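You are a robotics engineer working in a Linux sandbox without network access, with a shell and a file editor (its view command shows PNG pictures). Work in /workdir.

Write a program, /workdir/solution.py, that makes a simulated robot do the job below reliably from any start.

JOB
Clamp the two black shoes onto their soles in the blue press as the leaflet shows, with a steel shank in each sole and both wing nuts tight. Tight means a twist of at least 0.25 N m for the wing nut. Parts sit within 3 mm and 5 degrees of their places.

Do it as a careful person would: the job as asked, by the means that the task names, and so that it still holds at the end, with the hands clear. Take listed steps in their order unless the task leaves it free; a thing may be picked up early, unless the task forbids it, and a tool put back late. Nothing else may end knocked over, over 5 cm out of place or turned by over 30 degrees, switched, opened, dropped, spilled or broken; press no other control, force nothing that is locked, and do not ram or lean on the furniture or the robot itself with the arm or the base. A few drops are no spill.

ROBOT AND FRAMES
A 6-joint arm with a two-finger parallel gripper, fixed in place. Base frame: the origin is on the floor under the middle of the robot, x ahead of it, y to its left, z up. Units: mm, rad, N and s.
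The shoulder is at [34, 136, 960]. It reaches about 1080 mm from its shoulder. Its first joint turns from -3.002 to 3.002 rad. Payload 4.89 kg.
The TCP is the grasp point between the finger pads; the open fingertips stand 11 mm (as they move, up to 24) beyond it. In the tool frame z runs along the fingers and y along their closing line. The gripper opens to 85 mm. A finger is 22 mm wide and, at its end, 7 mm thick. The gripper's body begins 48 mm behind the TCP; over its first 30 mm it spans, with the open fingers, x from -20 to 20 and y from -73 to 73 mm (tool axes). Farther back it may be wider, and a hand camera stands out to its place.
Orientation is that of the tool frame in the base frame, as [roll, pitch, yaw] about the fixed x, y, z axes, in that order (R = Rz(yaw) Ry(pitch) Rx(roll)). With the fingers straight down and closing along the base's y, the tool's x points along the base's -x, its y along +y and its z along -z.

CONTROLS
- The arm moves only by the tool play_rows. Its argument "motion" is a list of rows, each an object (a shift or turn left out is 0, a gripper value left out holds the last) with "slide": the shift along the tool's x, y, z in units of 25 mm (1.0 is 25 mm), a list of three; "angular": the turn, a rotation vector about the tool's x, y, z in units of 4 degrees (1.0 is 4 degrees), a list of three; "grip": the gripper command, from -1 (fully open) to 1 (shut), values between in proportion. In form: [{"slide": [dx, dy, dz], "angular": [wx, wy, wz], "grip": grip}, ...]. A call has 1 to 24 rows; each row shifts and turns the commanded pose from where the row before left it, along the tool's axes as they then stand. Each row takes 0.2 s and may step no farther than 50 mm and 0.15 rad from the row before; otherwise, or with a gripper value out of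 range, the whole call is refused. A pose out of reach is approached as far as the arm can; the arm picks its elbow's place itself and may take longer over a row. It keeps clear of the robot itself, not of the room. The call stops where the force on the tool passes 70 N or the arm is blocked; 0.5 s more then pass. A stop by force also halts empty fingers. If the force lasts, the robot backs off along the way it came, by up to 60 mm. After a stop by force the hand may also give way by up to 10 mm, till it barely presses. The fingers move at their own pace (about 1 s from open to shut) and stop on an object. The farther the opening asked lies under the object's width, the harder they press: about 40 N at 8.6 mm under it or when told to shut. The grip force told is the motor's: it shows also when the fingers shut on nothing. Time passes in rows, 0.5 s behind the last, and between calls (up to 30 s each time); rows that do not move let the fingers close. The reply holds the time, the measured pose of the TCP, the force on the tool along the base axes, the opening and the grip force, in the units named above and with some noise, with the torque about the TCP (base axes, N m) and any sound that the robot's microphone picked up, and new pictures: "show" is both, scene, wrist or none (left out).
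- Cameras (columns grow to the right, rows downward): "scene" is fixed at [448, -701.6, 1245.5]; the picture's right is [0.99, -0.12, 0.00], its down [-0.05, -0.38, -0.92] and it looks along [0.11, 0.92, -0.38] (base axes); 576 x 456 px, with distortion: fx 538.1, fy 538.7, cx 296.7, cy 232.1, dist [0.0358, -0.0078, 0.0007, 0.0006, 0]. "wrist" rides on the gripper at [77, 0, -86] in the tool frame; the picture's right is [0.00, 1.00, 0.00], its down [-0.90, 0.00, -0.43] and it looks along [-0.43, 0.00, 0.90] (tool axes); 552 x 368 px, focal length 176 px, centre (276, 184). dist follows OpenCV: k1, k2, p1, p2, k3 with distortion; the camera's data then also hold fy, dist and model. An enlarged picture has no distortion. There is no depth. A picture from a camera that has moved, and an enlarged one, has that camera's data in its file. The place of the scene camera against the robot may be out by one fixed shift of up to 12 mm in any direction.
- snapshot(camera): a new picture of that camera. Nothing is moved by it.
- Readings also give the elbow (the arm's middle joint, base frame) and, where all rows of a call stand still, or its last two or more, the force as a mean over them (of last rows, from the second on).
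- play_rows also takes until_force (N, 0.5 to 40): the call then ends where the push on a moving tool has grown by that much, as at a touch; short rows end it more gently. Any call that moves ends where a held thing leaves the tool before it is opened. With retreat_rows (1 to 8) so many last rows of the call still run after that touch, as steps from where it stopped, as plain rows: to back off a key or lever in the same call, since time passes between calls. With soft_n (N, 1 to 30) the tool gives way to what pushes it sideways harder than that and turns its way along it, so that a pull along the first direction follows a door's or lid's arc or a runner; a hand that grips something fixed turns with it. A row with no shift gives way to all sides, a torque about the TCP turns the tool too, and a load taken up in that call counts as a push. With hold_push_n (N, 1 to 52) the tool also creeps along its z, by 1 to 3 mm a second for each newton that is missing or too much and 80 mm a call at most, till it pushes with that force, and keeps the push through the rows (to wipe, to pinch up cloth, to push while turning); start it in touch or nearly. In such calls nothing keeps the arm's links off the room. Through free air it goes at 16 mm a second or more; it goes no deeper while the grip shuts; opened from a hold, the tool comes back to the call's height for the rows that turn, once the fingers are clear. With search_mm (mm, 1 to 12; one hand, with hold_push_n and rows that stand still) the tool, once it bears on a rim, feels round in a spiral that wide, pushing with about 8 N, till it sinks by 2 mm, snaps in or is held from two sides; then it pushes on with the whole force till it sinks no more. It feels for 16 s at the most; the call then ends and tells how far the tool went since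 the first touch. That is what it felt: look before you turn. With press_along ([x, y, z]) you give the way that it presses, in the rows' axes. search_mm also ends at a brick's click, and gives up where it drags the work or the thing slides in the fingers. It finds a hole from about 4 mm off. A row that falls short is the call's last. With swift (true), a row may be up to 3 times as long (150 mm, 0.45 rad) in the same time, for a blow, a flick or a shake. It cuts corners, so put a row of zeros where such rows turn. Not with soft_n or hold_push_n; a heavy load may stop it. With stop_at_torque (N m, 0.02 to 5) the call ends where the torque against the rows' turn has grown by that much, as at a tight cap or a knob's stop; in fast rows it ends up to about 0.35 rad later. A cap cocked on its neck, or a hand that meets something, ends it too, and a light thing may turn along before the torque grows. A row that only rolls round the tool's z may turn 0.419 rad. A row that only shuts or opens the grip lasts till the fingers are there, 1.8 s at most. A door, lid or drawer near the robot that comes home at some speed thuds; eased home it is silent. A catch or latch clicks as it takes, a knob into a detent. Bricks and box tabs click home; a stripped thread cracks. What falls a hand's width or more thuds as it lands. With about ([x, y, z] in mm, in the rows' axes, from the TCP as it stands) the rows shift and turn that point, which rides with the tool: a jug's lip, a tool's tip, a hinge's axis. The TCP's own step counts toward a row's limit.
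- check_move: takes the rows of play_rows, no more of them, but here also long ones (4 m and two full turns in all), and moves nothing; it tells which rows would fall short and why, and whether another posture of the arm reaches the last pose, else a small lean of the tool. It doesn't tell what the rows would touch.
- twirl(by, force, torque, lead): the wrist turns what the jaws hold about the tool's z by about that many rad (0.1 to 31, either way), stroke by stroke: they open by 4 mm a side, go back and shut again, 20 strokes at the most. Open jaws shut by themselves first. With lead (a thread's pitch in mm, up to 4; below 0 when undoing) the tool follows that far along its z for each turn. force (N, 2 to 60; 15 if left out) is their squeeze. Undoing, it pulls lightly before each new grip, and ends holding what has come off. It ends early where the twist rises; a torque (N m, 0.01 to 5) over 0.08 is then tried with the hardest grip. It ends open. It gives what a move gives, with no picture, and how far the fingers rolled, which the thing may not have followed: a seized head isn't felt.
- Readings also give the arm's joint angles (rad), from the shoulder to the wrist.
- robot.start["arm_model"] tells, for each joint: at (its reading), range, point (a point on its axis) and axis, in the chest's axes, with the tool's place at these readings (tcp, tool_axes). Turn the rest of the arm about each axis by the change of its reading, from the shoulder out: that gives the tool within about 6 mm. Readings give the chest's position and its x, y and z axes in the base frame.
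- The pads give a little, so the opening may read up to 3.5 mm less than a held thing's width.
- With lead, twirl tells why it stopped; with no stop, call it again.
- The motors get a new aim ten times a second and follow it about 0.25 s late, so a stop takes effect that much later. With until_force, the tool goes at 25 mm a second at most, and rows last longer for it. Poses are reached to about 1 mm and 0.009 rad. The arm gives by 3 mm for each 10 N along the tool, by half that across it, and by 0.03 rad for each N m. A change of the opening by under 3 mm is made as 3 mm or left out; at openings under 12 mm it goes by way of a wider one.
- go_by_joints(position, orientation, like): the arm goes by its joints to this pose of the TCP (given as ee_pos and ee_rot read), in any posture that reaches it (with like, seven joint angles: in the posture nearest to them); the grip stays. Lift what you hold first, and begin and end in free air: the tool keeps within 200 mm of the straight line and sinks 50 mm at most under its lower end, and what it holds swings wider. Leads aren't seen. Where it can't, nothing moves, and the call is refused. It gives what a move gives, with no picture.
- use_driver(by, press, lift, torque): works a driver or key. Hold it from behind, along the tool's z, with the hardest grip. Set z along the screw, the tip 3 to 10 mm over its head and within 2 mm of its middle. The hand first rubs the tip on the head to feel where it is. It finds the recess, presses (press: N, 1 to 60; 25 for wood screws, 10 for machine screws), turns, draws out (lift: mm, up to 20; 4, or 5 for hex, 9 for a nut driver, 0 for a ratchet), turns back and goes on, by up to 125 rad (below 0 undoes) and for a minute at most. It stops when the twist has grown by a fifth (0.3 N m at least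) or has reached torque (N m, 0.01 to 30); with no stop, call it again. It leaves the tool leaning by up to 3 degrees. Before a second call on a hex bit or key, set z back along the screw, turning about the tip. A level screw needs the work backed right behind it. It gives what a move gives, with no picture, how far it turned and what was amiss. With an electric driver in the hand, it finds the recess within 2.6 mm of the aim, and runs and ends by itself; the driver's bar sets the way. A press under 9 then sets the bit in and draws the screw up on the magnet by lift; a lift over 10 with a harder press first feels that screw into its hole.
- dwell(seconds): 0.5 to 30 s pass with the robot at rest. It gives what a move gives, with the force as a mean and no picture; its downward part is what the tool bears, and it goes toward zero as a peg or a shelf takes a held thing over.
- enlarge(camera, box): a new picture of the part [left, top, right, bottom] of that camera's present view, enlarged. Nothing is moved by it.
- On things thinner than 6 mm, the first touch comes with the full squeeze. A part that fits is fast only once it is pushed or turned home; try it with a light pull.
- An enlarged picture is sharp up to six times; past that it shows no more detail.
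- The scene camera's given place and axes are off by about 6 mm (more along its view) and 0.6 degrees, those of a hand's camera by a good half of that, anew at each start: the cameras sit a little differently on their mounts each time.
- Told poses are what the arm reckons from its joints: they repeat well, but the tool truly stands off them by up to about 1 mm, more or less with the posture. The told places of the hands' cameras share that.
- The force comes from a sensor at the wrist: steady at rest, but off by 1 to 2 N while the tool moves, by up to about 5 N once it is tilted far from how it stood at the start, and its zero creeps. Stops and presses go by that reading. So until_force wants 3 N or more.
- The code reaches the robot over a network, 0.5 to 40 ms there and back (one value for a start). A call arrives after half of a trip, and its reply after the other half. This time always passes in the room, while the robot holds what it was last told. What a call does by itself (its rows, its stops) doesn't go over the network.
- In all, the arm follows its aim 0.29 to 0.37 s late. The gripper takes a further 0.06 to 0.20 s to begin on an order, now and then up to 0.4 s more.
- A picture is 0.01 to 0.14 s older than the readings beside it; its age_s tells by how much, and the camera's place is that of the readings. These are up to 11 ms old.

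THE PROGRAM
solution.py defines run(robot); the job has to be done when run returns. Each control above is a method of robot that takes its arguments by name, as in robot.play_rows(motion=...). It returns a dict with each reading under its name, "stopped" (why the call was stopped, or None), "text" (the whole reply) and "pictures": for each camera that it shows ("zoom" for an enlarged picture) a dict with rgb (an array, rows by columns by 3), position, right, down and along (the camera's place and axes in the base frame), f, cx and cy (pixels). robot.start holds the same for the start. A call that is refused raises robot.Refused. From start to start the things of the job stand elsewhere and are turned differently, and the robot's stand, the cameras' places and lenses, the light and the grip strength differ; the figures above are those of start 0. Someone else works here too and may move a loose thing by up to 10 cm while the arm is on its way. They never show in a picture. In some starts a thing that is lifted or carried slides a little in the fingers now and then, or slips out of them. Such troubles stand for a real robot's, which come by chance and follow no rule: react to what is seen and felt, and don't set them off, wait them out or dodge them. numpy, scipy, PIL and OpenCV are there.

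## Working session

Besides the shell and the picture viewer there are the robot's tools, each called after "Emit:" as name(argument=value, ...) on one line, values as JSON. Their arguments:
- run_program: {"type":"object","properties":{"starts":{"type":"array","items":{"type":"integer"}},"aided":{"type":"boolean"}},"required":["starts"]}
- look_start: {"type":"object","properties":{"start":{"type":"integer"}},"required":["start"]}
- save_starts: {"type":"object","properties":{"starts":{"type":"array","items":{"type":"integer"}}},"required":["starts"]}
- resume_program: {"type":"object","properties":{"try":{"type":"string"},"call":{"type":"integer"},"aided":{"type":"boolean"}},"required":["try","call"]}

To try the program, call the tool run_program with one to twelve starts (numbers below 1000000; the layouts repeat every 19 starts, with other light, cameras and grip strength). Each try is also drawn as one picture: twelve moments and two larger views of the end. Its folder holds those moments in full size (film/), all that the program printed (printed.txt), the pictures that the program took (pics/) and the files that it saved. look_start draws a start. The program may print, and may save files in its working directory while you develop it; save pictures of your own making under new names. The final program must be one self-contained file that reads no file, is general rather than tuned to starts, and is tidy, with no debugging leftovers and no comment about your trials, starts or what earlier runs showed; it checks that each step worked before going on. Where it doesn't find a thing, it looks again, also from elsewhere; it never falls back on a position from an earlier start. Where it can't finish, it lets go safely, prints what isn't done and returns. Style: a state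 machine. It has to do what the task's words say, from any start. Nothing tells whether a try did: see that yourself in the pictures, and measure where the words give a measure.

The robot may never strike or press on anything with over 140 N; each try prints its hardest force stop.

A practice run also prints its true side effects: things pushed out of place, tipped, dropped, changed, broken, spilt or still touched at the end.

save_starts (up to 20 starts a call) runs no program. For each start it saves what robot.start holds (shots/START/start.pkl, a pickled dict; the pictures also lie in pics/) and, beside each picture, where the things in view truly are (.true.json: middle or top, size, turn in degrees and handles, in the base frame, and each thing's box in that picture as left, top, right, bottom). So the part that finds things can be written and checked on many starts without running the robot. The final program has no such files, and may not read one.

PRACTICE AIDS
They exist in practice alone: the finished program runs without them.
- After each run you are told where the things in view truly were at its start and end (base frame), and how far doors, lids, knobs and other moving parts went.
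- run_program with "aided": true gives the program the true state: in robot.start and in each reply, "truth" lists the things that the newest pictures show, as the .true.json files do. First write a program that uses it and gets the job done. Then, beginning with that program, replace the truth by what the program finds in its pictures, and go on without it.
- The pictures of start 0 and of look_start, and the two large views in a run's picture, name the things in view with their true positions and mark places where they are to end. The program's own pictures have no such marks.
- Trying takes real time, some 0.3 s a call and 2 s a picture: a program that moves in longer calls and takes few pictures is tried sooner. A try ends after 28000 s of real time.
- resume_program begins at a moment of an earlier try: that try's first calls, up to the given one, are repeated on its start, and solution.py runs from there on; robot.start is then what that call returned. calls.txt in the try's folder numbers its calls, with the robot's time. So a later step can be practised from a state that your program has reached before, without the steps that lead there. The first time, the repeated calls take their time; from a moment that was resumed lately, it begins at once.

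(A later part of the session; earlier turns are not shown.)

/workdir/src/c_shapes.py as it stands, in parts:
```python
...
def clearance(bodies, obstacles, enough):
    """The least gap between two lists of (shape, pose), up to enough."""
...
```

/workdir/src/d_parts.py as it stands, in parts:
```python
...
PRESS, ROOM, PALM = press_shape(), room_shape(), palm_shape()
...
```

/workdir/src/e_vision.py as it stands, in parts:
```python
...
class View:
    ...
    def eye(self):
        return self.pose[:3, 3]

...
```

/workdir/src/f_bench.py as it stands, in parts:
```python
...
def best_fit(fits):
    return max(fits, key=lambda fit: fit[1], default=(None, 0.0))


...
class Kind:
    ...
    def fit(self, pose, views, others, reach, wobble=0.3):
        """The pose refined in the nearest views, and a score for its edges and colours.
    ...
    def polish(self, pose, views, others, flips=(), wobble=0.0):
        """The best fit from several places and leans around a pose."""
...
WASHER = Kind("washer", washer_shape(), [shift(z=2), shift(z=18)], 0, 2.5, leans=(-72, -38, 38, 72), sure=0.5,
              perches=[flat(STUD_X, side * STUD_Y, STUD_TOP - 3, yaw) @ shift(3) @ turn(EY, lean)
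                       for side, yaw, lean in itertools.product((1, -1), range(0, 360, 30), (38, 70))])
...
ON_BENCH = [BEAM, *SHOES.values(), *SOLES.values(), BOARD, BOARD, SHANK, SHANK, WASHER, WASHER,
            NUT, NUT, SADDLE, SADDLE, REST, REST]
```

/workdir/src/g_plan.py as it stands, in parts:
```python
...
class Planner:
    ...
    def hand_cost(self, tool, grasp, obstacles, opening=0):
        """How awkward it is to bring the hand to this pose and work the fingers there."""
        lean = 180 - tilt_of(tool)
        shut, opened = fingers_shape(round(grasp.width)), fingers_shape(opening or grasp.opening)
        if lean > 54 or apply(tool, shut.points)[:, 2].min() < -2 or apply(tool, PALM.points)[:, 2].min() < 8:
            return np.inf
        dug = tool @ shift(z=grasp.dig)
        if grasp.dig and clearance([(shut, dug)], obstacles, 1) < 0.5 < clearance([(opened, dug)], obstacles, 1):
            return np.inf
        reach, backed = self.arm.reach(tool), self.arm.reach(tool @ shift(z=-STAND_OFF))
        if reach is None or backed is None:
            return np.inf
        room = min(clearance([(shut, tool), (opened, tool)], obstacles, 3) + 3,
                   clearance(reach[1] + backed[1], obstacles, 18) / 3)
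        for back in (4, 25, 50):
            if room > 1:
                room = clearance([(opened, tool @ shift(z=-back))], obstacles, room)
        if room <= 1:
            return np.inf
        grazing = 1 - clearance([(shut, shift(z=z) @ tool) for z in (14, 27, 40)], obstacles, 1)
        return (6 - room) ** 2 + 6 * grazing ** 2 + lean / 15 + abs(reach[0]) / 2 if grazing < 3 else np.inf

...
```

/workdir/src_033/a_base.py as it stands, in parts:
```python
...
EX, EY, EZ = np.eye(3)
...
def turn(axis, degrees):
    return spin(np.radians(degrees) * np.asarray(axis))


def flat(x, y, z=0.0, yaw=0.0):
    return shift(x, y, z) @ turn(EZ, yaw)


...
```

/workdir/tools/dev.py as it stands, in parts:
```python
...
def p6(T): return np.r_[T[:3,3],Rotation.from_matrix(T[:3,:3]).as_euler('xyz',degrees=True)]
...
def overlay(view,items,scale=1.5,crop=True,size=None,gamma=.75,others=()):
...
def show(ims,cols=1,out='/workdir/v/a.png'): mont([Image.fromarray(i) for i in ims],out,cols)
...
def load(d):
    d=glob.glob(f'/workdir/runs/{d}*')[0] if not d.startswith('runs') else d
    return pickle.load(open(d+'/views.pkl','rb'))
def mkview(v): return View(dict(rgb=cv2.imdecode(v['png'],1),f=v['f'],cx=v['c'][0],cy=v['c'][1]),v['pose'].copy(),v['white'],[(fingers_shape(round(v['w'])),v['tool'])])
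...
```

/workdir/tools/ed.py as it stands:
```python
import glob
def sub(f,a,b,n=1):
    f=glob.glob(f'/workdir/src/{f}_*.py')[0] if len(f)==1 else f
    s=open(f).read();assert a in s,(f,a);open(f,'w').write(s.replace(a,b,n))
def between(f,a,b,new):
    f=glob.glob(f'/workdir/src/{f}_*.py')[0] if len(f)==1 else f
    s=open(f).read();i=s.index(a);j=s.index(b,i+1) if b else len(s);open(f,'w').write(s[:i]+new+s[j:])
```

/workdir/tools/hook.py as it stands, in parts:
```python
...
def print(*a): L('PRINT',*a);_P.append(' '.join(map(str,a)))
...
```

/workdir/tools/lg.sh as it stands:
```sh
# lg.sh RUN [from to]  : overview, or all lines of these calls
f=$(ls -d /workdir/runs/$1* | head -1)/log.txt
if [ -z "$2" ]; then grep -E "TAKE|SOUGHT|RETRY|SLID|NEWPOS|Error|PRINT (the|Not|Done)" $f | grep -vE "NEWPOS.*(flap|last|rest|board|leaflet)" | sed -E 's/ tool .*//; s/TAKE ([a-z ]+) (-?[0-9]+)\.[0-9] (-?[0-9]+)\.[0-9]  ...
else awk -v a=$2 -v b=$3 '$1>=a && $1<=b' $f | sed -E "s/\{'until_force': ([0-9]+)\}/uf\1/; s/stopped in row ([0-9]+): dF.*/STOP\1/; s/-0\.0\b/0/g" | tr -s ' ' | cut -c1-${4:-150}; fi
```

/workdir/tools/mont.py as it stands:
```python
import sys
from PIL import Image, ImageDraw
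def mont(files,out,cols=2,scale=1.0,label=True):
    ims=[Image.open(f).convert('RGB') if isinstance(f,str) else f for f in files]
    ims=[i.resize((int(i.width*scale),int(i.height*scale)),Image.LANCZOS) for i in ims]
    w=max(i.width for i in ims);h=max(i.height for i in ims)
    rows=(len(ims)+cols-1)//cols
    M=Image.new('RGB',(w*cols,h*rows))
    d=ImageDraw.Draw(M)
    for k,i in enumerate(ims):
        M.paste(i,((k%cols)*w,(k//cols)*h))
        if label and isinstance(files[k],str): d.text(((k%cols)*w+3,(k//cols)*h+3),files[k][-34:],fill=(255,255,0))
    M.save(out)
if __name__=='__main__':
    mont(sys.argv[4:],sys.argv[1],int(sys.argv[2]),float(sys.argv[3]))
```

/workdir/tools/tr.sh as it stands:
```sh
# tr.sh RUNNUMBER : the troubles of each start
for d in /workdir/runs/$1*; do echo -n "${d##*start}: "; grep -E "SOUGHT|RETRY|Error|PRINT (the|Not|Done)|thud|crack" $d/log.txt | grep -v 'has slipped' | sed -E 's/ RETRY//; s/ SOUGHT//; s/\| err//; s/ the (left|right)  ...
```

Emit:
run_program(starts=[240,241,242,243,244,245,246,247,248,249], aided=true)

```text
start 240: the program ran to its end; ended at 871 s after 471 calls; force stops 0; side effects: none; picture: runs/034_start240/film.png
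truly, at the start (base frame, mm): left gum cup sole middle [412.0, 617.0, 746.0], turned 45.0 degrees; left black shoe without sole middle [337.0, 700.0, 777.0], turned 48.0 degrees; press saddle middle [268.0, 751.0, 777.0], turned 47.0 degrees; steel shank middle [202.0, 592.0, 759.0], turned -51.0 degrees; press washer middle [256.0, 527.0, 759.0], turned -51.0 degrees; right gum cup sole middle [776.0, 253.0, 746.0], turned 45.0 degrees; right black shoe without sole middle [889.0, 213.0, 777.0], turned 43.0 degrees; press saddle middle [912.0, 69.0, 777.0], turned 51.0 degrees; steel shank middle [632.0, 147.0, 759.0], turned -45.0 degrees; press washer middle [691.0, 87.0, 759.0], turned -45.0 degrees; press beam middle [420.0, 509.0, 749.0], turned 45.0 degrees; wing nut middle [393.0, 624.0, 757.0], turned -166.0 degrees; wing nut middle [818.0, 299.0, 757.0], turned -154.0 degrees; right hardware board middle [679.0, 100.0, 752.0], turned -45.0 degrees
truly, at the end (base frame, mm): left gum cup sole middle [514.0, 424.0, 768.0], turned 45.0 degrees; left black shoe without sole middle [337.0, 700.0, 777.0], turned 48.0 degrees; press saddle middle [268.0, 751.0, 777.0], turned 47.0 degrees; steel shank middle [202.0, 592.0, 759.0], turned -51.0 degrees; press washer middle [256.0, 527.0, 759.0], turned -51.0 degrees; right gum cup sole middle [584.0, 355.0, 768.0], turned 45.0 degrees; right black shoe without sole middle [889.0, 213.0, 777.0], turned 43.0 degrees; press saddle middle [912.0, 69.0, 777.0], turned 51.0 degrees; steel shank middle [775.0, 220.0, 741.0], turned 45.0 degrees; press washer middle [691.0, 87.0, 759.0], turned -45.0 degrees; press beam middle [420.0, 509.0, 749.0], turned 45.0 degrees; wing nut middle [139.0, 686.0, 751.0], turned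 135.0 degrees; wing nut middle [719.0, 305.0, 751.0], turned 45.0 degrees; leaflet middle [709.0, 550.0, 873.0], turned -45.0 degrees; right hardware board middle [679.0, 100.0, 752.0], turned -45.0 degrees; right saddle rest middle [913.0, 70.0, 766.0], turned 51.0 degrees
truly, parts that move: far heel flap of the upper turns from 110 (shut) to 0 (open) degrees: -0 at the start, -0 to -0 on the way, -0 at the end; heel end flap of the upper turns from 110 (shut) to 0 (open) degrees: -0 at the start, -0 to -0 on the way, -0 at the end
4 Not done: the left shank is not in place; the right shank is not in place; the left shoe is not in p

start 241: the program ran to its end; ended at 873 s after 477 calls; force stops 0; side effects: none; picture: runs/034_start241/film.png
truly, at the start (base frame, mm): left gum cup sole middle [376.0, 652.0, 746.0], turned 45.0 degrees; left black shoe without sole middle [352.0, 777.0, 777.0], turned 41.0 degrees; press saddle middle [188.0, 792.0, 756.0], turned -134.0 degrees; steel shank middle [145.0, 620.0, 759.0], turned -43.0 degrees; press washer middle [206.0, 562.0, 759.0], turned -43.0 degrees; right gum cup sole middle [748.0, 288.0, 746.0], turned 44.0 degrees; right black shoe without sole middle [868.0, 261.0, 777.0], turned 44.0 degrees; press saddle middle [876.0, 115.0, 777.0], turned 57.0 degrees; steel shank middle [601.0, 178.0, 759.0], turned -48.0 degrees; press washer middle [657.0, 116.0, 759.0], turned -48.0 degrees; press beam middle [384.0, 545.0, 749.0], turned 45.0 degrees; wing nut middle [354.0, 651.0, 757.0], turned 18.0 degrees; wing nut middle [622.0, 257.0, 751.0], turned -21.0 degrees; right hardware board middle [645.0, 129.0, 752.0], turned -48.0 degrees; right saddle rest middle [876.0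, 116.0, 766.0], turned 57.0 degrees; far heel flap of the upper middle [934.0, -32.0, 806.0], turned to -0.0 degrees (shut 110.0, open 0.0)
truly, at the end (base frame, mm): left gum cup sole middle [478.0, 459.0, 768.0], turned 44.0 degrees; left black shoe without sole middle [352.0, 777.0, 777.0], turned 41.0 degrees; press saddle middle [188.0, 792.0, 756.0], turned -134.0 degrees; steel shank middle [329.0, 579.0, 741.0], turned -135.0 degrees; press washer middle [206.0, 562.0, 759.0], turned -43.0 degrees; right gum cup sole middle [548.0, 391.0, 768.0], turned 45.0 degrees; right black shoe without sole middle [868.0, 261.0, 777.0], turned 44.0 degrees; press saddle middle [876.0, 115.0, 777.0], turned 57.0 degrees; steel shank middle [453.0, 441.0, 767.0], turned 45.0 degrees; press washer middle [657.0, 116.0, 759.0], turned -48.0 degrees; press beam middle [384.0, 545.0, 749.0], turned 45.0 degrees; wing nut middle [245.0, 637.0, 751.0], turned 45.0 degrees; wing nut middle [622.0, 257.0, 751.0], turned -21.0 degrees; leaflet middle [673.0, 585.0, 873.0], turned -45.0 degrees; left hardware board middle [193.0, 574.0, 752.0], turned -43.0 degrees; left saddle rest middle [219.0, 764.0, 766.0], turned 45.0 degrees
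truly, parts that move: far heel flap of the upper turns from 110 (shut) to 0 (open) degrees: -0 at the start, -0 to -0 on the way, -0 at the end; heel end flap of the upper turns from 110 (shut) to 0 (open) degrees: -0 at the start, -0 to -0 on the way, -0 at the end
4 Not done: the right shank is not in place; the left shoe is not in place; the right shoe is not in p

start 242: the program ran to its end; ended at 2152 s after 1210 calls; force stops 0; side effects: none; picture: runs/034_start242/film.png
truly, at the start (base frame, mm): left gum cup sole middle [266.0, 694.0, 746.0], turned 46.0 degrees; left black shoe without sole middle [223.0, 797.0, 777.0], turned 44.0 degrees; press saddle middle [40.0, 792.0, 777.0], turned 44.0 degrees; steel shank middle [37.0, 665.0, 759.0], turned -38.0 degrees; press washer middle [103.0, 614.0, 759.0], turned -38.0 degrees; right gum cup sole middle [634.0, 323.0, 746.0], turned 45.0 degrees; right black shoe without sole middle [719.0, 257.0, 777.0], turned 46.0 degrees; press saddle middle [836.0, 186.0, 756.0], turned -125.0 degrees; steel shank middle [509.0, 191.0, 759.0], turned -47.0 degrees; press washer middle [567.0, 130.0, 759.0], turned -47.0 degrees; press beam middle [278.0, 580.0, 749.0], turned 45.0 degrees; wing nut middle [276.0, 714.0, 757.0], turned 123.0 degrees; wing nut middle [504.0, 300.0, 751.0], turned 134.0 degrees
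truly, at the end (base frame, mm): 
truly, parts that move: far heel flap of the upper turns from 110 (shut) to 0 (open) degrees: -0 at the start, -0 to -0 on the way, -0 at the end; near heel flap of the upper turns from 110 (shut) to 0 (open) degrees: -0 at the start, -0 to -0 on the way, -0 at the end; heel end flap of the upper turns from 110 (shut) to 0 (open) degrees: -0 at the start, -0 to -0 on the way, -0 at the end
21 Not done: the left washer is not in place; the right washer is not in place; the left wing nut is no

start 243: the program ran to its end; ended at 886 s after 488 calls; force stops 0; side effects: none; picture: runs/034_start243/film.png
truly, at the start (base frame, mm): left gum cup sole middle [363.0, 642.0, 746.0], turned 45.0 degrees; left black shoe without sole middle [322.0, 744.0, 777.0], turned 44.0 degrees; press saddle middle [294.0, 834.0, 777.0], turned 45.0 degrees; steel shank middle [138.0, 630.0, 759.0], turned -42.0 degrees; press washer middle [200.0, 573.0, 759.0], turned -42.0 degrees; right gum cup sole middle [744.0, 288.0, 746.0], turned 45.0 degrees; right black shoe without sole middle [815.0, 213.0, 777.0], turned 45.0 degrees; press saddle middle [978.0, 197.0, 756.0], turned -139.0 degrees; steel shank middle [587.0, 211.0, 759.0], turned -47.0 degrees; press washer middle [644.0, 150.0, 759.0], turned -47.0 degrees; press beam middle [384.0, 545.0, 749.0], turned 45.0 degrees; wing nut middle [172.0, 726.0, 751.0], turned -157.0 degrees; wing nut middle [736.0, 301.0, 758.0], turned 129.0 degrees; left hardware board middle [186.0, 585.0, 752.0], turned -42.0 degrees
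truly, at the end (base frame, mm): left gum cup sole middle [478.0, 460.0, 768.0], turned 44.0 degrees; left black shoe without sole middle [322.0, 744.0, 777.0], turned 44.0 degrees; press saddle middle [294.0, 834.0, 777.0], turned 45.0 degrees; steel shank middle [342.0, 594.0, 741.0], turned -135.0 degrees; press washer middle [200.0, 573.0, 759.0], turned -42.0 degrees; right gum cup sole middle [548.0, 390.0, 768.0], turned 46.0 degrees; right black shoe without sole middle [815.0, 213.0, 777.0], turned 45.0 degrees; press saddle middle [978.0, 197.0, 756.0], turned -139.0 degrees; steel shank middle [454.0, 440.0, 767.0], turned 45.0 degrees; press washer middle [644.0, 150.0, 759.0], turned -47.0 degrees; press beam middle [384.0, 545.0, 749.0], turned 45.0 degrees; wing nut middle [172.0, 726.0, 751.0], turned -157.0 degrees; wing nut middle [696.0, 353.0, 751.0], turned -135.0 degrees; leaflet middle [673.0, 585.0, 873.0], turned -45.0 degrees; left hardware board middle [186.0, 585.0, 752.0], turned -42.0 degrees; left saddle rest middle [295.0, 834.0, 766.0], turned 45.0 degrees
truly, parts that move: far heel flap of the upper turns from 110 (shut) to 0 (open) degrees: -0 at the start, -0 to -0 on the way, -0 at the end; heel end flap of the upper turns from 110 (shut) to 0 (open) degrees: -0 at the start, -0 to -0 on the way, -0 at the end
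4 Not done: the right shank is not in place; the left shoe is not in place; the right shoe is not in p

start 244: the program ran to its end; ended at 889 s after 483 calls; force stops 0; side effects: none; picture: runs/034_start244/film.png
truly, at the start (base frame, mm): left gum cup sole middle [306.0, 581.0, 746.0], turned 45.0 degrees; left black shoe without sole middle [244.0, 678.0, 777.0], turned 44.0 degrees; press saddle middle [147.0, 751.0, 777.0], turned 53.0 degrees; steel shank middle [95.0, 560.0, 759.0], turned -45.0 degrees; press washer middle [155.0, 500.0, 759.0], turned -45.0 degrees; right gum cup sole middle [670.0, 217.0, 746.0], turned 45.0 degrees; right black shoe without sole middle [750.0, 139.0, 777.0], turned 44.0 degrees; press saddle middle [909.0, 128.0, 752.0], turned 31.0 degrees; steel shank middle [523.0, 110.0, 759.0], turned -45.0 degrees; press washer middle [583.0, 51.0, 759.0], turned -45.0 degrees; press beam middle [314.0, 474.0, 749.0], turned 45.0 degrees; wing nut middle [73.0, 512.0, 751.0], turned -57.0 degrees; wing nut middle [652.0, 137.0, 751.0], turned -135.0 degrees; leaflet middle [603.0, 514.0, 873.0], turned -45.0 degrees; left hardware board middle [142.0, 513.0, 752.0], turned -45.0 degrees
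truly, at the end (base frame, mm): left gum cup sole middle [408.0, 388.0, 768.0], turned 45.0 degrees; left black shoe without sole middle [244.0, 678.0, 777.0], turned 44.0 degrees; press saddle middle [147.0, 751.0, 777.0], turned 53.0 degrees; steel shank middle [346.0, 588.0, 741.0], turned -135.0 degrees; press washer middle [155.0, 500.0, 759.0], turned -45.0 degrees; right gum cup sole middle [477.0, 319.0, 768.0], turned 46.0 degrees; right black shoe without sole middle [750.0, 139.0, 777.0], turned 44.0 degrees; press saddle middle [909.0, 128.0, 752.0], turned 31.0 degrees; steel shank middle [383.0, 369.0, 767.0], turned 45.0 degrees; press washer middle [583.0, 51.0, 759.0], turned -45.0 degrees; press beam middle [314.0, 474.0, 749.0], turned 45.0 degrees; wing nut middle [73.0, 512.0, 751.0], turned -57.0 degrees; wing nut middle [652.0, 137.0, 751.0], turned -135.0 degrees; leaflet middle [603.0, 514.0, 873.0], turned -45.0 degrees; left hardware board middle [142.0, 513.0, 752.0], turned -45.0 degrees
truly, parts that move: heel end flap of the upper turns from 110 (shut) to 0 (open) degrees: -0 at the start, -0 to -0 on the way, -0 at the end; far heel flap of the upper turns from 110 (shut) to 0 (open) degrees: -0 at the start, -0 to -0 on the way, -0 at the end
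5 Not done: the right shank is not in place; the left shoe is not in place; the right shoe is not in p

start 245: the program ran to its end; ended at 2101 s after 1102 calls; force stops 0; side effects: none; picture: runs/034_start245/film.png
truly, at the start (base frame, mm): left gum cup sole middle [225.0, 661.0, 746.0], turned 46.0 degrees; left black shoe without sole middle [190.0, 768.0, 777.0], turned 45.0 degrees; press saddle middle [93.0, 824.0, 777.0], turned 32.0 degrees; steel shank middle [7.0, 635.0, 759.0], turned -49.0 degrees; press washer middle [62.0, 572.0, 759.0], turned -49.0 degrees; right gum cup sole middle [599.0, 288.0, 746.0], turned 45.0 degrees; right black shoe without sole middle [673.0, 209.0, 777.0], turned 44.0 degrees; press saddle middle [719.0, 94.0, 777.0], turned 40.0 degrees; steel shank middle [451.0, 179.0, 759.0], turned -44.0 degrees; press washer middle [511.0, 121.0, 759.0], turned -44.0 degrees; press beam middle [243.0, 545.0, 749.0], turned 45.0 degrees; wing nut middle [-60.0, 719.0, 751.0], turned 75.0 degrees; wing nut middle [630.0, 299.0, 757.0], turned -148.0 degrees; left hardware board middle [50.0, 585.0, 752.0], turned -49.0 degrees
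truly, at the end (base frame, mm): left gum cup sole middle [337.0, 458.0, 768.0], turned 45.0 degrees; left black shoe without sole middle [337.0, 458.0, 806.0], turned 45.0 degrees; press saddle middle [334.0, 459.0, 828.0], turned 46.0 degrees; press washer middle [246.0, 474.0, 768.0], turned -129.0 degrees; right gum cup sole middle [407.0, 390.0, 768.0], turned 46.0 degrees; right black shoe without sole middle [406.0, 390.0, 806.0], turned 46.0 degrees; press saddle middle [406.0, 388.0, 828.0], turned 45.0 degrees; press washer middle [511.0, 121.0, 759.0], turned -44.0 degrees; press beam middle [357.0, 411.0, 868.0], turned -45.0 degrees; wing nut middle [-60.0, 719.0, 751.0], turned 75.0 degrees; wing nut middle [541.0, 340.0, 751.0], turned -135.0 degrees; right hardware board middle [498.0, 134.0, 752.0], turned -44.0 degrees; leaflet middle [532.0, 585.0, 873.0], turned -45.0 degrees; right saddle rest middle [720.0, 94.0, 766.0], turned 40.0 degrees
truly, parts that move: heel end flap of the upper turns from 110 (shut) to 0 (open) degrees: -0 at the start, -0 to -0 on the way, -0 at the end; far heel flap of the upper turns from 110 (shut) to 0 (open) degrees: -0 at the start, -0 to -0 on the way, -0 at the end
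22 Not done: the left washer is not in place; the right washer is not in place; the left wing nut is no

start 246: the program ran to its end; ended at 974 s after 497 calls; force stops 0; side effects: none; picture: runs/034_start246/film.png
truly, at the start (base frame, mm): left gum cup sole middle [376.0, 584.0, 746.0], turned 45.0 degrees; left black shoe without sole middle [301.0, 656.0, 777.0], turned 45.0 degrees; press saddle middle [248.0, 767.0, 752.0], turned -176.0 degrees; steel shank middle [146.0, 563.0, 759.0], turned -43.0 degrees; press washer middle [207.0, 505.0, 759.0], turned -43.0 degrees; right gum cup sole middle [740.0, 217.0, 746.0], turned 45.0 degrees; right black shoe without sole middle [815.0, 142.0, 777.0], turned 45.0 degrees; press saddle middle [982.0, 99.0, 753.0], turned -134.0 degrees; steel shank middle [616.0, 78.0, 759.0], turned -44.0 degrees; press washer middle [677.0, 20.0, 759.0], turned -44.0 degrees; press beam middle [378.0, 463.0, 749.0], turned 45.0 degrees; wing nut middle [74.0, 660.0, 751.0], turned 10.0 degrees; wing nut middle [479.0, 155.0, 751.0], turned 86.0 degrees; left hardware board middle [194.0, 518.0, 752.0], turned -43.0 degrees; left saddle rest middle [219.0, 693.0, 766.0], turned 45.0 degrees
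truly, at the end (base frame, mm): left gum cup sole middle [478.0, 389.0, 768.0], turned 44.0 degrees; left black shoe without sole middle [301.0, 656.0, 777.0], turned 45.0 degrees; press saddle middle [248.0, 767.0, 752.0], turned -176.0 degrees; steel shank middle [146.0, 563.0, 759.0], turned -43.0 degrees; press washer middle [207.0, 505.0, 759.0], turned -43.0 degrees; right gum cup sole middle [548.0, 319.0, 768.0], turned 45.0 degrees; right black shoe without sole middle [815.0, 142.0, 777.0], turned 45.0 degrees; press saddle middle [982.0, 99.0, 753.0], turned -134.0 degrees; steel shank middle [683.0, 133.0, 741.0], turned -2.0 degrees; press washer middle [677.0, 20.0, 759.0], turned -44.0 degrees; press beam middle [378.0, 463.0, 749.0], turned 45.0 degrees; wing nut middle [74.0, 660.0, 751.0], turned 10.0 degrees; leaflet middle [673.0, 514.0, 873.0], turned -45.0 degrees; right hardware board middle [664.0, 33.0, 752.0], turned -44.0 degrees; right saddle rest middle [875.0, 61.0, 766.0], turned 46.0 degrees
truly, parts that move: far heel flap of the upper turns from 110 (shut) to 0 (open) degrees: -0 at the start, -0 to -0 on the way, -0 at the end; near heel flap of the upper turns from 110 (shut) to 0 (open) degrees: -0 at the start, -0 to -0 on the way, -0 at the end; heel end flap of the upper turns from 110 (shut) to 0 (open) degrees: -0 at the start, -0 to -0 on the way, -0 at the end
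5 Not done: the left shank is not in place; the right shank is not in place; the left shoe is not in p

start 247: the program ran to its end; ended at 833 s after 439 calls; force stops 0; side effects: none; picture: runs/034_start247/film.png
truly, at the start (base frame, mm): left gum cup sole middle [341.0, 546.0, 746.0], turned 45.0 degrees; left black shoe without sole middle [306.0, 667.0, 777.0], turned 48.0 degrees; press saddle middle [204.0, 731.0, 752.0], turned -147.0 degrees; steel shank middle [130.0, 524.0, 759.0], turned -45.0 degrees; press washer middle [190.0, 465.0, 759.0], turned -45.0 degrees; right gum cup sole middle [709.0, 179.0, 746.0], turned 44.0 degrees; right black shoe without sole middle [786.0, 102.0, 777.0], turned 45.0 degrees; press saddle middle [786.0, -93.0, 756.0], turned 53.0 degrees; steel shank middle [585.0, 68.0, 759.0], turned -48.0 degrees; press washer middle [641.0, 5.0, 759.0], turned -48.0 degrees; press beam middle [335.0, 430.0, 749.0], turned 46.0 degrees; wing nut middle [66.0, 598.0, 751.0], turned -28.0 degrees; wing nut middle [699.0, 187.0, 757.0], turned 10.0 degrees; left hardware board middle [177.0, 478.0, 752.0], turned -45.0 degrees; left saddle rest middle [184.0, 658.0, 766.0], turned 45.0 degrees
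truly, at the end (base frame, mm): left gum cup sole middle [443.0, 353.0, 768.0], turned 44.0 degrees; left black shoe without sole middle [306.0, 667.0, 777.0], turned 48.0 degrees; press saddle middle [204.0, 731.0, 752.0], turned -147.0 degrees; steel shank middle [280.0, 517.0, 741.0], turned -135.0 degrees; press washer middle [190.0, 465.0, 759.0], turned -45.0 degrees; right gum cup sole middle [512.0, 284.0, 768.0], turned 45.0 degrees; right black shoe without sole middle [786.0, 102.0, 777.0], turned 45.0 degrees; press saddle middle [786.0, -93.0, 756.0], turned 53.0 degrees; steel shank middle [703.0, 120.0, 741.0], turned 45.0 degrees; press washer middle [641.0, 5.0, 759.0], turned -48.0 degrees; press beam middle [335.0, 430.0, 749.0], turned 46.0 degrees; wing nut middle [66.0, 598.0, 751.0], turned -28.0 degrees; wing nut middle [647.0, 233.0, 751.0], turned 45.0 degrees; leaflet middle [638.0, 479.0, 873.0], turned -45.0 degrees; left hardware board middle [177.0, 478.0, 752.0], turned -45.0 degrees; left saddle rest middle [184.0, 658.0, 766.0], turned 45.0 degrees
truly, parts that move: heel end flap of the upper turns from 110 (shut) to 0 (open) degrees: -0 at the start, -0 to -0 on the way, -0 at the end; far heel flap of the upper turns from 110 (shut) to 0 (open) degrees: -0 at the start, -0 to -0 on the way, -0 at the end
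4 Not done: the left shank is not in place; the right shank is not in place; the left shoe is not in p

start 248: the program ran to its end; ended at 848 s after 452 calls; force stops 0; side effects: none; picture: runs/034_start248/film.png
truly, at the start (base frame, mm): left gum cup sole middle [412.0, 617.0, 746.0], turned 45.0 degrees; left black shoe without sole middle [332.0, 682.0, 777.0], turned 47.0 degrees; press saddle middle [181.0, 693.0, 752.0], turned -142.0 degrees; steel shank middle [201.0, 595.0, 759.0], turned -45.0 degrees; press washer middle [261.0, 536.0, 759.0], turned -45.0 degrees; right gum cup sole middle [776.0, 253.0, 746.0], turned 45.0 degrees; right black shoe without sole middle [864.0, 189.0, 777.0], turned 49.0 degrees; press saddle middle [981.0, 79.0, 753.0], turned -143.0 degrees; steel shank middle [639.0, 125.0, 759.0], turned -44.0 degrees; press washer middle [700.0, 67.0, 759.0], turned -44.0 degrees; press beam middle [420.0, 509.0, 749.0], turned 45.0 degrees; wing nut middle [325.0, 522.0, 758.0], turned -89.0 degrees; wing nut middle [665.0, 205.0, 751.0], turned -105.0 degrees; left hardware board middle [248.0, 548.0, 752.0], turned -45.0 degrees
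truly, at the end (base frame, mm): left gum cup sole middle [514.0, 423.0, 768.0], turned 45.0 degrees; left black shoe without sole middle [332.0, 682.0, 777.0], turned 47.0 degrees; press saddle middle [181.0, 693.0, 752.0], turned -142.0 degrees; steel shank middle [449.0, 544.0, 741.0], turned -135.0 degrees; press washer middle [260.0, 536.0, 759.0], turned -45.0 degrees; right gum cup sole middle [583.0, 354.0, 768.0], turned 45.0 degrees; right black shoe without sole middle [864.0, 189.0, 777.0], turned 49.0 degrees; press saddle middle [981.0, 79.0, 753.0], turned -143.0 degrees; steel shank middle [719.0, 134.0, 741.0], turned -45.0 degrees; press washer middle [700.0, 67.0, 759.0], turned -44.0 degrees; press beam middle [434.0, 644.0, 749.0], turned 45.0 degrees; wing nut middle [702.0, 288.0, 751.0], turned -135.0 degrees; wing nut middle [665.0, 205.0, 751.0], turned -105.0 degrees; leaflet middle [709.0, 550.0, 873.0], turned -45.0 degrees; left hardware board middle [248.0, 548.0, 752.0], turned -45.0 degrees
truly, parts that move: far heel flap of the upper turns from 110 (shut) to 0 (open) degrees: -0 at the start, -0 to -0 on the way, -0 at the end; heel end flap of the upper turns from 110 (shut) to 0 (open) degrees: -0 at the start, -0 to -0 on the way, -0 at the end
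5 Not done: the left shank is not in place; the right shank is not in place; the left shoe is not in p

start 249: the program ran to its end; ended at 808 s after 446 calls; force stops 0; side effects: none; picture: runs/034_start249/film.png
truly, at the start (base frame, mm): left gum cup sole middle [270.0, 617.0, 746.0], turned 45.0 degrees; left black shoe without sole middle [200.0, 694.0, 777.0], turned 48.0 degrees; press saddle middle [76.0, 722.0, 752.0], turned -130.0 degrees; steel shank middle [58.0, 584.0, 759.0], turned -47.0 degrees; press washer middle [116.0, 522.0, 759.0], turned -47.0 degrees; right gum cup sole middle [634.0, 253.0, 746.0], turned 45.0 degrees; right black shoe without sole middle [702.0, 175.0, 777.0], turned 46.0 degrees; press saddle middle [709.0, -23.0, 752.0], turned 38.0 degrees; steel shank middle [484.0, 152.0, 759.0], turned -46.0 degrees; press washer middle [543.0, 91.0, 759.0], turned -46.0 degrees; press beam middle [278.0, 509.0, 749.0], turned 45.0 degrees; wing nut middle [251.0, 599.0, 757.0], turned 165.0 degrees; wing nut middle [633.0, 6.0, 751.0], turned -125.0 degrees; left hardware board middle [103.0, 535.0, 752.0], turned -47.0 degrees; left saddle rest middle [113.0, 729.0, 766.0], turned 45.0 degrees
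truly, at the end (base frame, mm): left gum cup sole middle [372.0, 423.0, 768.0], turned 45.0 degrees; left black shoe without sole middle [200.0, 694.0, 777.0], turned 48.0 degrees; press saddle middle [76.0, 722.0, 752.0], turned -130.0 degrees; steel shank middle [58.0, 584.0, 759.0], turned -47.0 degrees; press washer middle [116.0, 522.0, 759.0], turned -47.0 degrees; right gum cup sole middle [443.0, 355.0, 768.0], turned 45.0 degrees; right black shoe without sole middle [702.0, 175.0, 777.0], turned 46.0 degrees; press saddle middle [709.0, -23.0, 752.0], turned 38.0 degrees; steel shank middle [606.0, 192.0, 741.0], turned 45.0 degrees; press washer middle [543.0, 91.0, 759.0], turned -46.0 degrees; press beam middle [278.0, 509.0, 749.0], turned 45.0 degrees; wing nut middle [208.0, 503.0, 751.0], turned -46.0 degrees; wing nut middle [633.0, 6.0, 751.0], turned -125.0 degrees; leaflet middle [567.0, 550.0, 873.0], turned -45.0 degrees; right hardware board middle [530.0, 104.0, 752.0], turned -46.0 degrees; right saddle rest middle [746.0, 95.0, 766.0], turned 45.0 degrees
truly, parts that move: heel end flap of the upper turns from 110 (shut) to 0 (open) degrees: -0 at the start, -0 to -0 on the way, -0 at the end; far heel flap of the upper turns from 110 (shut) to 0 (open) degrees: -0 at the start, -0 to -0 on the way, -0 at the end
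4 Not done: the left shank is not in place; the right shank is not in place; the left shoe is not in p
```

```bash
cd /workdir; python3 - <<'E'
exec(open('/workdir/tools/ed.py').read())
sub('g','clearance([(shut, dug)], obstacles, 1) < 0.5 < clearance([(opened, dug)], obstacles, 1):','clearance([(shut, dug)], obstacles, 1) < 0.5 < clearance([(opened, dug)], obstacles, 4) - 2.5:')
E
export OMP_NUM_THREADS=1 OPENBLAS_NUM_THREADS=1; bash tools/tr.sh 034_start242 | cut -c1-1800; bash tools/tr.sh 034_start245 | cut -c1-1800; time python3 tools/pl.py | cut -c1-160
```

```text
242: 367 shank [ 39 -240 81] true ([36, -196, 1], 0) found 1 [-0.1 0. -0.2] 0.3 ;460 shoe is not where it should be;477 shoe [109 370 0] true ([43, 371, 37], 0) found 1 [-0. 0.2 0.6] -0.2 ;659 saddle is not where it should be;676 saddle [ 50 -447 37] true ([53, -466, 25], 22) found 22 [ 0.7 -0.2 -0.5] 0.2 ;719 saddle [ 5 -46 115] true ([5, -46, 98], 7) found 7 [-0.4 -0.1 -0.1] 0.1 ;844 washer [-17 115 164] true ([43, 153, 1], 180) found 0 [-0.4 0.1 1.7] 0.0 ;891 washer [ 34 148 123] true ([87, 177, 1], 0) found 0 [-0.2 -0.6 1. ] 0.0 ;918 thud;937 washer [-19 117 185] true ([-2, 149, 1], 180) found 0 [-0.5 0.2 0.6] 0.0 ;961 fingers missed washer;978 washer is not where it should be;997 washer [ -2 150 1] true ([-2, 149, 1], 180) found 0 [ 0.1 -0. 0.2] 0.0 ;1015 fingers missed washer;1025 washer is not where it should be;1042 washer [ -2 149 1] true ([5, 151, 1], 180) found 0 [ 0.6 -0.5 0.5] 0.0 ;1049 washer is not where it should be;1068 washer [ 6 151 1] true ([5, 151, 1], 180) found 1 [ 0.8 -0.1 0.7] -0.0 ;1086 fingers missed washer;1106 washer is not where it should be;1125 washer [ 4 151 1] true ([4, 151, 1], 180) found 0 [ 0.2 -0.5 0.4] -0.0 ;1143 fingers missed washer;1160 washer is not where it should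 be;1179 washer [ 4 151 1] true ([4, 151, 1], 180) found 0 [-0.3 -0.6 0.6] 0.0 ;1197 fingers missed washer;1210 Not done: left washer is not in place; right washer is not in place; left wing nut is not in pl;
245: 103 sole lies otherwise than expected;341 saddle [ 5 57 116] true ([2, 81, 59], 49) NOT FOUND;388 saddle [ 0 77 64] true ([2, 81, 59], 49) NOT FOUND;424 saddle [ -11 -480 37] true ([12, -479, 37], 0) NOT FOUND;460 saddle [ 4 97 55] true ([2, 81, 59], 49) found 49 [-0.5 -0.1 -0. ] -0.0 ;469 saddle lies otherwise than expected;+663 beam [-27 7 172] true ([-40, 6, 133], 90) found 90 [-0.3 -0.1 -0.2] 0.0 ;787 thud;807 washer [-32 112 164] true ([-54, 124, 28], 90) found 72 [ 23.9 -200.8 9.2] 0.0 ;819 washer cannot be taken as it lies;836 washer [-37 -79 24] true ([-54, 124, 28], 90) found 98 [ 144.6 -205.1 9.4] -0.0 ;836 washer cannot be taken as it lies;853 washer [ 91 -80 38] true ([-54, 124, 28], 90) found 103 [148.4 12.4 -14.6] -0.0 ;853 washer cannot be taken as it lies;870 washer [ 95 137 14] true ([-54, 124, 28], 90) found 79 [128.9 -37.5 -5.6] 0.0 ;870 washer cannot be taken as it lies;887 washer [75 86 23] true ([-54, 124, 28], 90) NOT FOUND;923 washer [ -20 -114 141] true ([-116, -313, 19], 0) found 83 [ -13.1 -203.7 -7.6] -0.0 ;923 washer cannot be taken as it lies;940 washer [-67 -79 21] true ([-54, 124, 28], 90) found 79 [137.8 -42.8 4.4] -0.0 ;940 washer cannot be taken as it lies;957 washer [84 80 33] true ([-54, 124, 28], 90) NOT FOUND;993 washer [ -18 -110 166] true ([-116, -313, 19], 0) found 96 [ 23.3 -100.4 -5.4] 0.0 ;993 washer cannot be taken as it lies;1010 washer [-30 23 23] true ([-54, 124, 28], 90) found 91 [ -3.9 -45.2 -6.7] -0.0 ;1010 washer cannot be taken as it lies;1027 washer [-58 80 22] true ([-54, 124, 28], 90) found 85 [116.9 -39.6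 -2.9] 0.0 ;1027 washer cannot be taken as it lies;1044 washer [63 84 26] true ([-54, 124, 28], 90) found 81 [115.3 -38.8 6.4] 0.0 ;1056 fingers missed washer;1065 washer is not where it should be;1082 washe
0 33s wingPARK x-1 0,14,-58>-180 0,14,-23 | shoe x-23 1,-28,5>50 0,-28,2 | saddPARK x76 0,-15,78>380 0,-14,-90 | saddROLL x14 0,0,180>441 45,0,0 | saddPARK x76 
1 19s wingPARK x-14 11,-7,43>300 0,-14,0 | shoe x-23 0,-28,2>-50 0,-28,-2 | saddPARK x76 0,-8,82>380 0,-7,-90 | saddROLL x14 0,0,180>441 45,-1,0 | saddROLL x28 
2 9s wingPARK x-3 0,14,-83>220 0,26,67 | saddROLL x0 1,15,5>440 46,10,11 | saddROLL x-1 -1,-30,-7>-441 -49,-21,22
3 21s wingPARK x12 1,0,-35>220 0,0,0 | sole x-48 -1,-13,4>50 0,-12,4 | sole x-48 1,-12,-4>-50 0,-12,-4 | saddPARK x76 0,-22,75>360 0,-21,90 | saddROLL x14 0,0,0
4 19s sole x-48 -1,-12,4>50 0,-12,4 | sole x-48 1,-12,-4>-50 0,-12,-4 | saddPARK x76 0,-22,86>360 0,-21,90 | saddROLL x14 0,0,0>441 -45,0,180 | saddROLL x14 0,0
5 33s shoe x-23 1,-28,2>50 0,-28,2 | shoe x-23 0,-28,-1>-50 0,-28,-2 | saddPARK x76 -3,20,-131>380 0,21,-90 | saddROLL x12 0,15,180>441 46,10,11 | saddROLL x12 
6 27s sole x-48 -1,-12,4>50 0,-12,4 | sole x-48 1,-12,-4>-50 0,-12,-4 | saddPARK x76 0,1,88>360 0,-7,90 | saddROLL x12 0,15,0>452 46,10,5 | saddROLL x14 -1,0,32
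7 27s shoe x-23 1,-28,2>50 0,-28,2 | shoe x-23 0,-28,-2>-50 0,-28,-2 | saddPARK x76 -1,0,83>340 0,-7,90 | saddROLL x14 0,0,0>434 45,0,8 | saddROLL x12 -1,-15,0>
8 22s wingPARK x1 1,-14,-65>500 0,-14,67 | shoe x-23 0,-28,-3>-50 0,-28,-2 | none | none | wingPARK x-3 0,-26,96>-220 0,-26,158 | wingPARK x1 0,-14,67>360 0,-14
9 21s sole x-48 -1,-12,6>50 0,-12,4 | wingPARK x0 0,0,-88>-180 0,0,22 | saddROLL x12 -2,12,164>488 46,11,2 | saddROLL x14 0,0,69>-441 45,0,180 | wingPARK x14 0,
10 31s wingPARK x-0 -4,-12,94>460 0,0,-22 | shoe x-23 1,-28,5>50 0,-28,2 | saddPARK x14 -6,0,-76>-260 0,0,0 | shoe x-23 0,-28,-2>-50 0,-28,-2 | saddROLL x14 0,0
11 11s saddROLL x0 1,15,-85>-441 46,11,-169 | wingPARK x-12 0,0,-50>-220 0,0,180
12 17s wingPARK x-1 0,-14,126>500 0,-14,68 | wingPARK x0 0,0,4>-180 0,0,22 | shoe x-23 0,-28,-4>-50 0,-28,-2 | wingPARK x-1 0,-14,68>380 0,-14,-22
13 25s wingPARK x-12 0,0,-27>320 0,0,0 | shoe x-23 1,-28,-2>50 0,-28,2 | shoe x-23 0,-28,-3>-50 0,-28,-2 | saddPARK x76 0,-1,91>400 0,-7,-90 | saddROLL x14 0,0,
14 9s wingPARK x-0 0,0,55>460 0,0,68 | shoe x-23 1,-28,0>50 0,-28,2 | saddROLL x-15 -2,1,-170>-440 -45,0,0
15 7s wingPARK x0 0,0,-75>-180 0,0,22 | shoe x-23 1,-28,1>50 0,-28,2 | shoe x-23 0,-28,-2>-50 0,-28,-2
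16 21s solePARK x-34 1,18,-3>260 0,18,-3 | saddROLL x14 -1,-1,-14>-440 -45,0,0 | wingPARK x12 0,0,78>480 0,0,0
17 17s wingPARK x0 0,0,10>-180 0,0,22 | shoe x-23 1,-28,2>50 0,-28,2 | wingPARK x-3 0,-26,53>440 0,-26,22
18 12s saddROLL x11 1,30,-40>441 49,20,22 | saddROLL x16 -7,13,179>-457 -46,10,-9 | wingPARK x-3 0,-26,122>360 0,-26,67
real	3m15.113s
user	6m19.557s
sys	0m0.360s
```

```bash
cd /workdir; grep -n none tools/pl.py | cut -c1-200; bash tools/lg.sh 034_start242 937 962 135; bash tools/lg.sh 034_start242 1078 1086 135;  python3 tools/mkcases.py 034
```

```text
12:        if not sp: out.append('none');continue
937 #277 search washer v [227] -2.2 149.5 0.6 0.0 -0.1 0 s=0.89 | err [-0.5 0.2 0.6] 0.0 tilt 180
937 SOUGHT washer [-19 117 185] true ([-2, 149, 1], 180) found 0 | err [-0.5 0.2 0.6] 0.0 
937 == CHECK cpu 328 
943 #279 settle beam v [229] -19.8 0.2 127.8 0 0 90.1 s=0.71 | err [ 0.4 -0.7 -0.1] 0.1 tilt 0
949 #281 settle washer v [231] -1.8 149.5 0.8 0.0 0 0 s=0.87 | err [0. 0.2 0.8] 0.0 tilt 180
949 == CHOOSE cpu 329 
949 == CHOOSE cpu 329 
949 == FETCH cpu 352 
949 TAKE washer -1.8 149.5 0.8 0.0 0 0 tool -1.8 157.9 27.2 0 40.0 90.0 w 27 cpu 352
952 #283 settle washer v [232] -2.0 149.3 0.3 0 0.0 0 s=0.87 | err [-0.3 -0.1 0.3] 0.0 tilt 180
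953 play -1.8 203.3 81.3 0.0 40.1 89.8 w 35.6 ff 0.1 F [ 1.1 1. -0.2] M [-0.13, 0.13, -0.08] 
954 play uf10 -1.9 174.1 45.4 0.0 40.1 89.8 w 35.6 ff 0.0 F [ 0.6 0.8 -0.5] M [-0.11, 0.09, -0.08] 
956 #284 settle washer v [233] -2.1 149.6 1.1 0.0 0.0 0 s=0.86 | err [-0.4 0.3 1.2] 0.0 tilt 180
957 play uf6 -1.9 157.8 27.8 -0.1 40.1 89.8 w 35.6 ff 0.0 F [ 0.8 1.4 -0.1] M [-0.13, 0.14, -0.1] STOP10
959 #285 settle washer v [234] -2.1 149.5 0.9 0.0 0.0 0 s=0.88 | err [-0.3 0.2 1. ] 0.0 tilt 180
960 play -1.6 158.4 28.3 -0.1 40.1 89.8 w 0.0 ff 19.3 F [1.7 2.2 0.9] M [-0.2, 0.13, -0.1] 
961 play -2.1 158.3 27.5 -0.1 40.2 89.8 w 34.7 ff 0.1 F [0.4 2. 1. ] M [-0.12, 0.13, -0.11] 
961 RETRY the fingers missed the washer
961 PRINT FETCH: the fingers missed the washer
961 == RECOVER cpu 353 
1078 play 5.6 203.6 81.1 -0.1 40.0 90.2 w 35.2 ff 0.1 F [ 0.5 1.4 -0.3] M [-0.16, 0.08, -0.05] 
1079 play uf10 6.1 174.0 46.0 -0.1 40.0 90.2 w 35.2 ff 0.1 F [ 0.8 1.5 -0.5] M [-0.18, 0.11, -0.08] 
1081 #312 settle washer v [266] 5.9 150.4 1.0 0.0 0 0.3 s=0.89 | err [ 0.6 -0.4 1.1] 0 tilt 180
1082 play uf6 5.7 158.5 27.0 0.0 40.0 90.1 w 35.6 ff 0.5 F [ 0.4 1.8 -0. ] M [-0.12, 0.08, -0.06] STOP10
1084 #313 settle washer v [267] 5.9 150.4 1.0 0.0 0 0.3 s=0.91 | err [ 0.6 -0.4 1.1] 0 tilt 180
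1085 play 5.4 159.2 27.9 -0.1 40.1 90.1 w 0.0 ff 19.0 F [0.4 2. 1.6] M [-0.12, 0.18, -0.13] 
1086 play 6.2 158.5 27.4 -0.1 40.1 90.2 w 34.7 ff 0.1 F [2.1 2.2 1.7] M [-0.07, 0.18, -0.09] 
1086 RETRY the fingers missed the washer
1086 PRINT FETCH: the fingers missed the washer
1086 == RECOVER cpu 480 
Counter({'washer': 6, 'shank': 4, 'saddle': 3, 'shoe': 1, 'beam': 1, 'wing nut': 1})
```

```bash
cd /workdir; ls cases | grep 034 | tr '\n' ' '; grep "search washer" runs/034_start245/log.txt | sed -n 3,14p | cut -c1-90; cat > /tmp/t2.py <<'E'
exec(open('/workdir/tools/dev.py').read())
f=sorted(glob.glob('cases/034_245*washer.pkl'))[0]
si,V,th,tr,T=pickle.load(open(f,'rb'));k=WASHER
others=[(PRESS,np.eye(4)),(ROOM,np.eye(4))]+[(kk.shape,p) for kk,p in zip(ON_BENCH,th) if p is not None]
vs=[mkview(v) for v in V]
fits=[k.fit(flat(*tr[0][0],yaw)@turn(EY,90),vs,others,3) for yaw in range(0,360,15)]
p,s=k.polish(best_fit(fits)[0],vs,others,(),10);print(p6(p),s,k.fit(T,vs,others,1)[1])
show([overlay(v,[(k.shape,p),(k.shape,T)],.7,crop=False,others=others) for v in vs]+[overlay(v,[(k.shape,q)],size=(386,200),others=others) for q in (p,T) for v in vs],3)
E
python3 /tmp/t2.py
```

```text
034_242_111_shoe.pkl 034_242_154_saddle.pkl 034_242_165_saddle.pkl 034_242_197_washer.pkl 034_242_210_washer.pkl 034_242_223_washer.pkl 034_242_251_washer.pkl 034_242_273_washer.pkl 034_242_83_shank.pkl 034_244_109_shank.pkl 034_245_161_beam.pkl 034_245_195_washer.pkl 034_245_74_saddle.pkl 034_246_114_shank.pkl 034_246_21_nut.pkl 034_248_46_shank.pkl 801   #228 search washer v [197] -23.5 -123.0 140.7 -0.0 38.4 -114.4 s=0.57 | err [ 92.  1
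807   #229 search washer v [199] -29.9 -77.7 37.3 -0.0 71.7 89.3 s=0.64 | err [  23.9 -200
830   #234 search washer v [206] 95.3 -77.7 32.3 -3.9 -80.0 115.5 s=0.82 | err [ 149.4 -20
836   #235 search washer v [208] 90.5 -80.0 38.0 -122.6 -74.3 -130.1 s=0.85 | err [ 144.6 
847   #236 search washer v [211] -20.5 127.9 139.5 18.5 54.0 112.4 s=0.66 | err [ 33.2   4
853   #237 search washer v [213] 94.5 137.5 14.1 -178.3 -76.8 -86.2 s=0.84 | err [148.4  1
864   #238 search washer v [216] -20.3 114.6 156.4 0.0 69.6 -46.4 s=0.66 | err [ 34.1 -10.
870   #239 search washer v [218] 74.9 85.6 22.7 -9.4 78.3 66.7 s=0.69 | err [128.9 -37.5  
881   #240 search washer v [221] 67.1 82.6 19.6 -9.5 78.4 69.1 s=0.61 | err [121.1 -40.6  
887   #240 search washer v [223] None s=0.00 
908   #241 search washer v [230] -20.2 -114.2 141.5 8.8 52.0 98.2 s=0.54 | err [ 95.6 199.
917   #242 search washer v [233] -23.1 -113.1 22.2 3.1 49.0 58.9 s=0.73 | err [ 93.1 200.4
[-54.66 122.81  30.59 -67.7   88.42  28.53] 0.7075608565062007 0.5079614415424493
```

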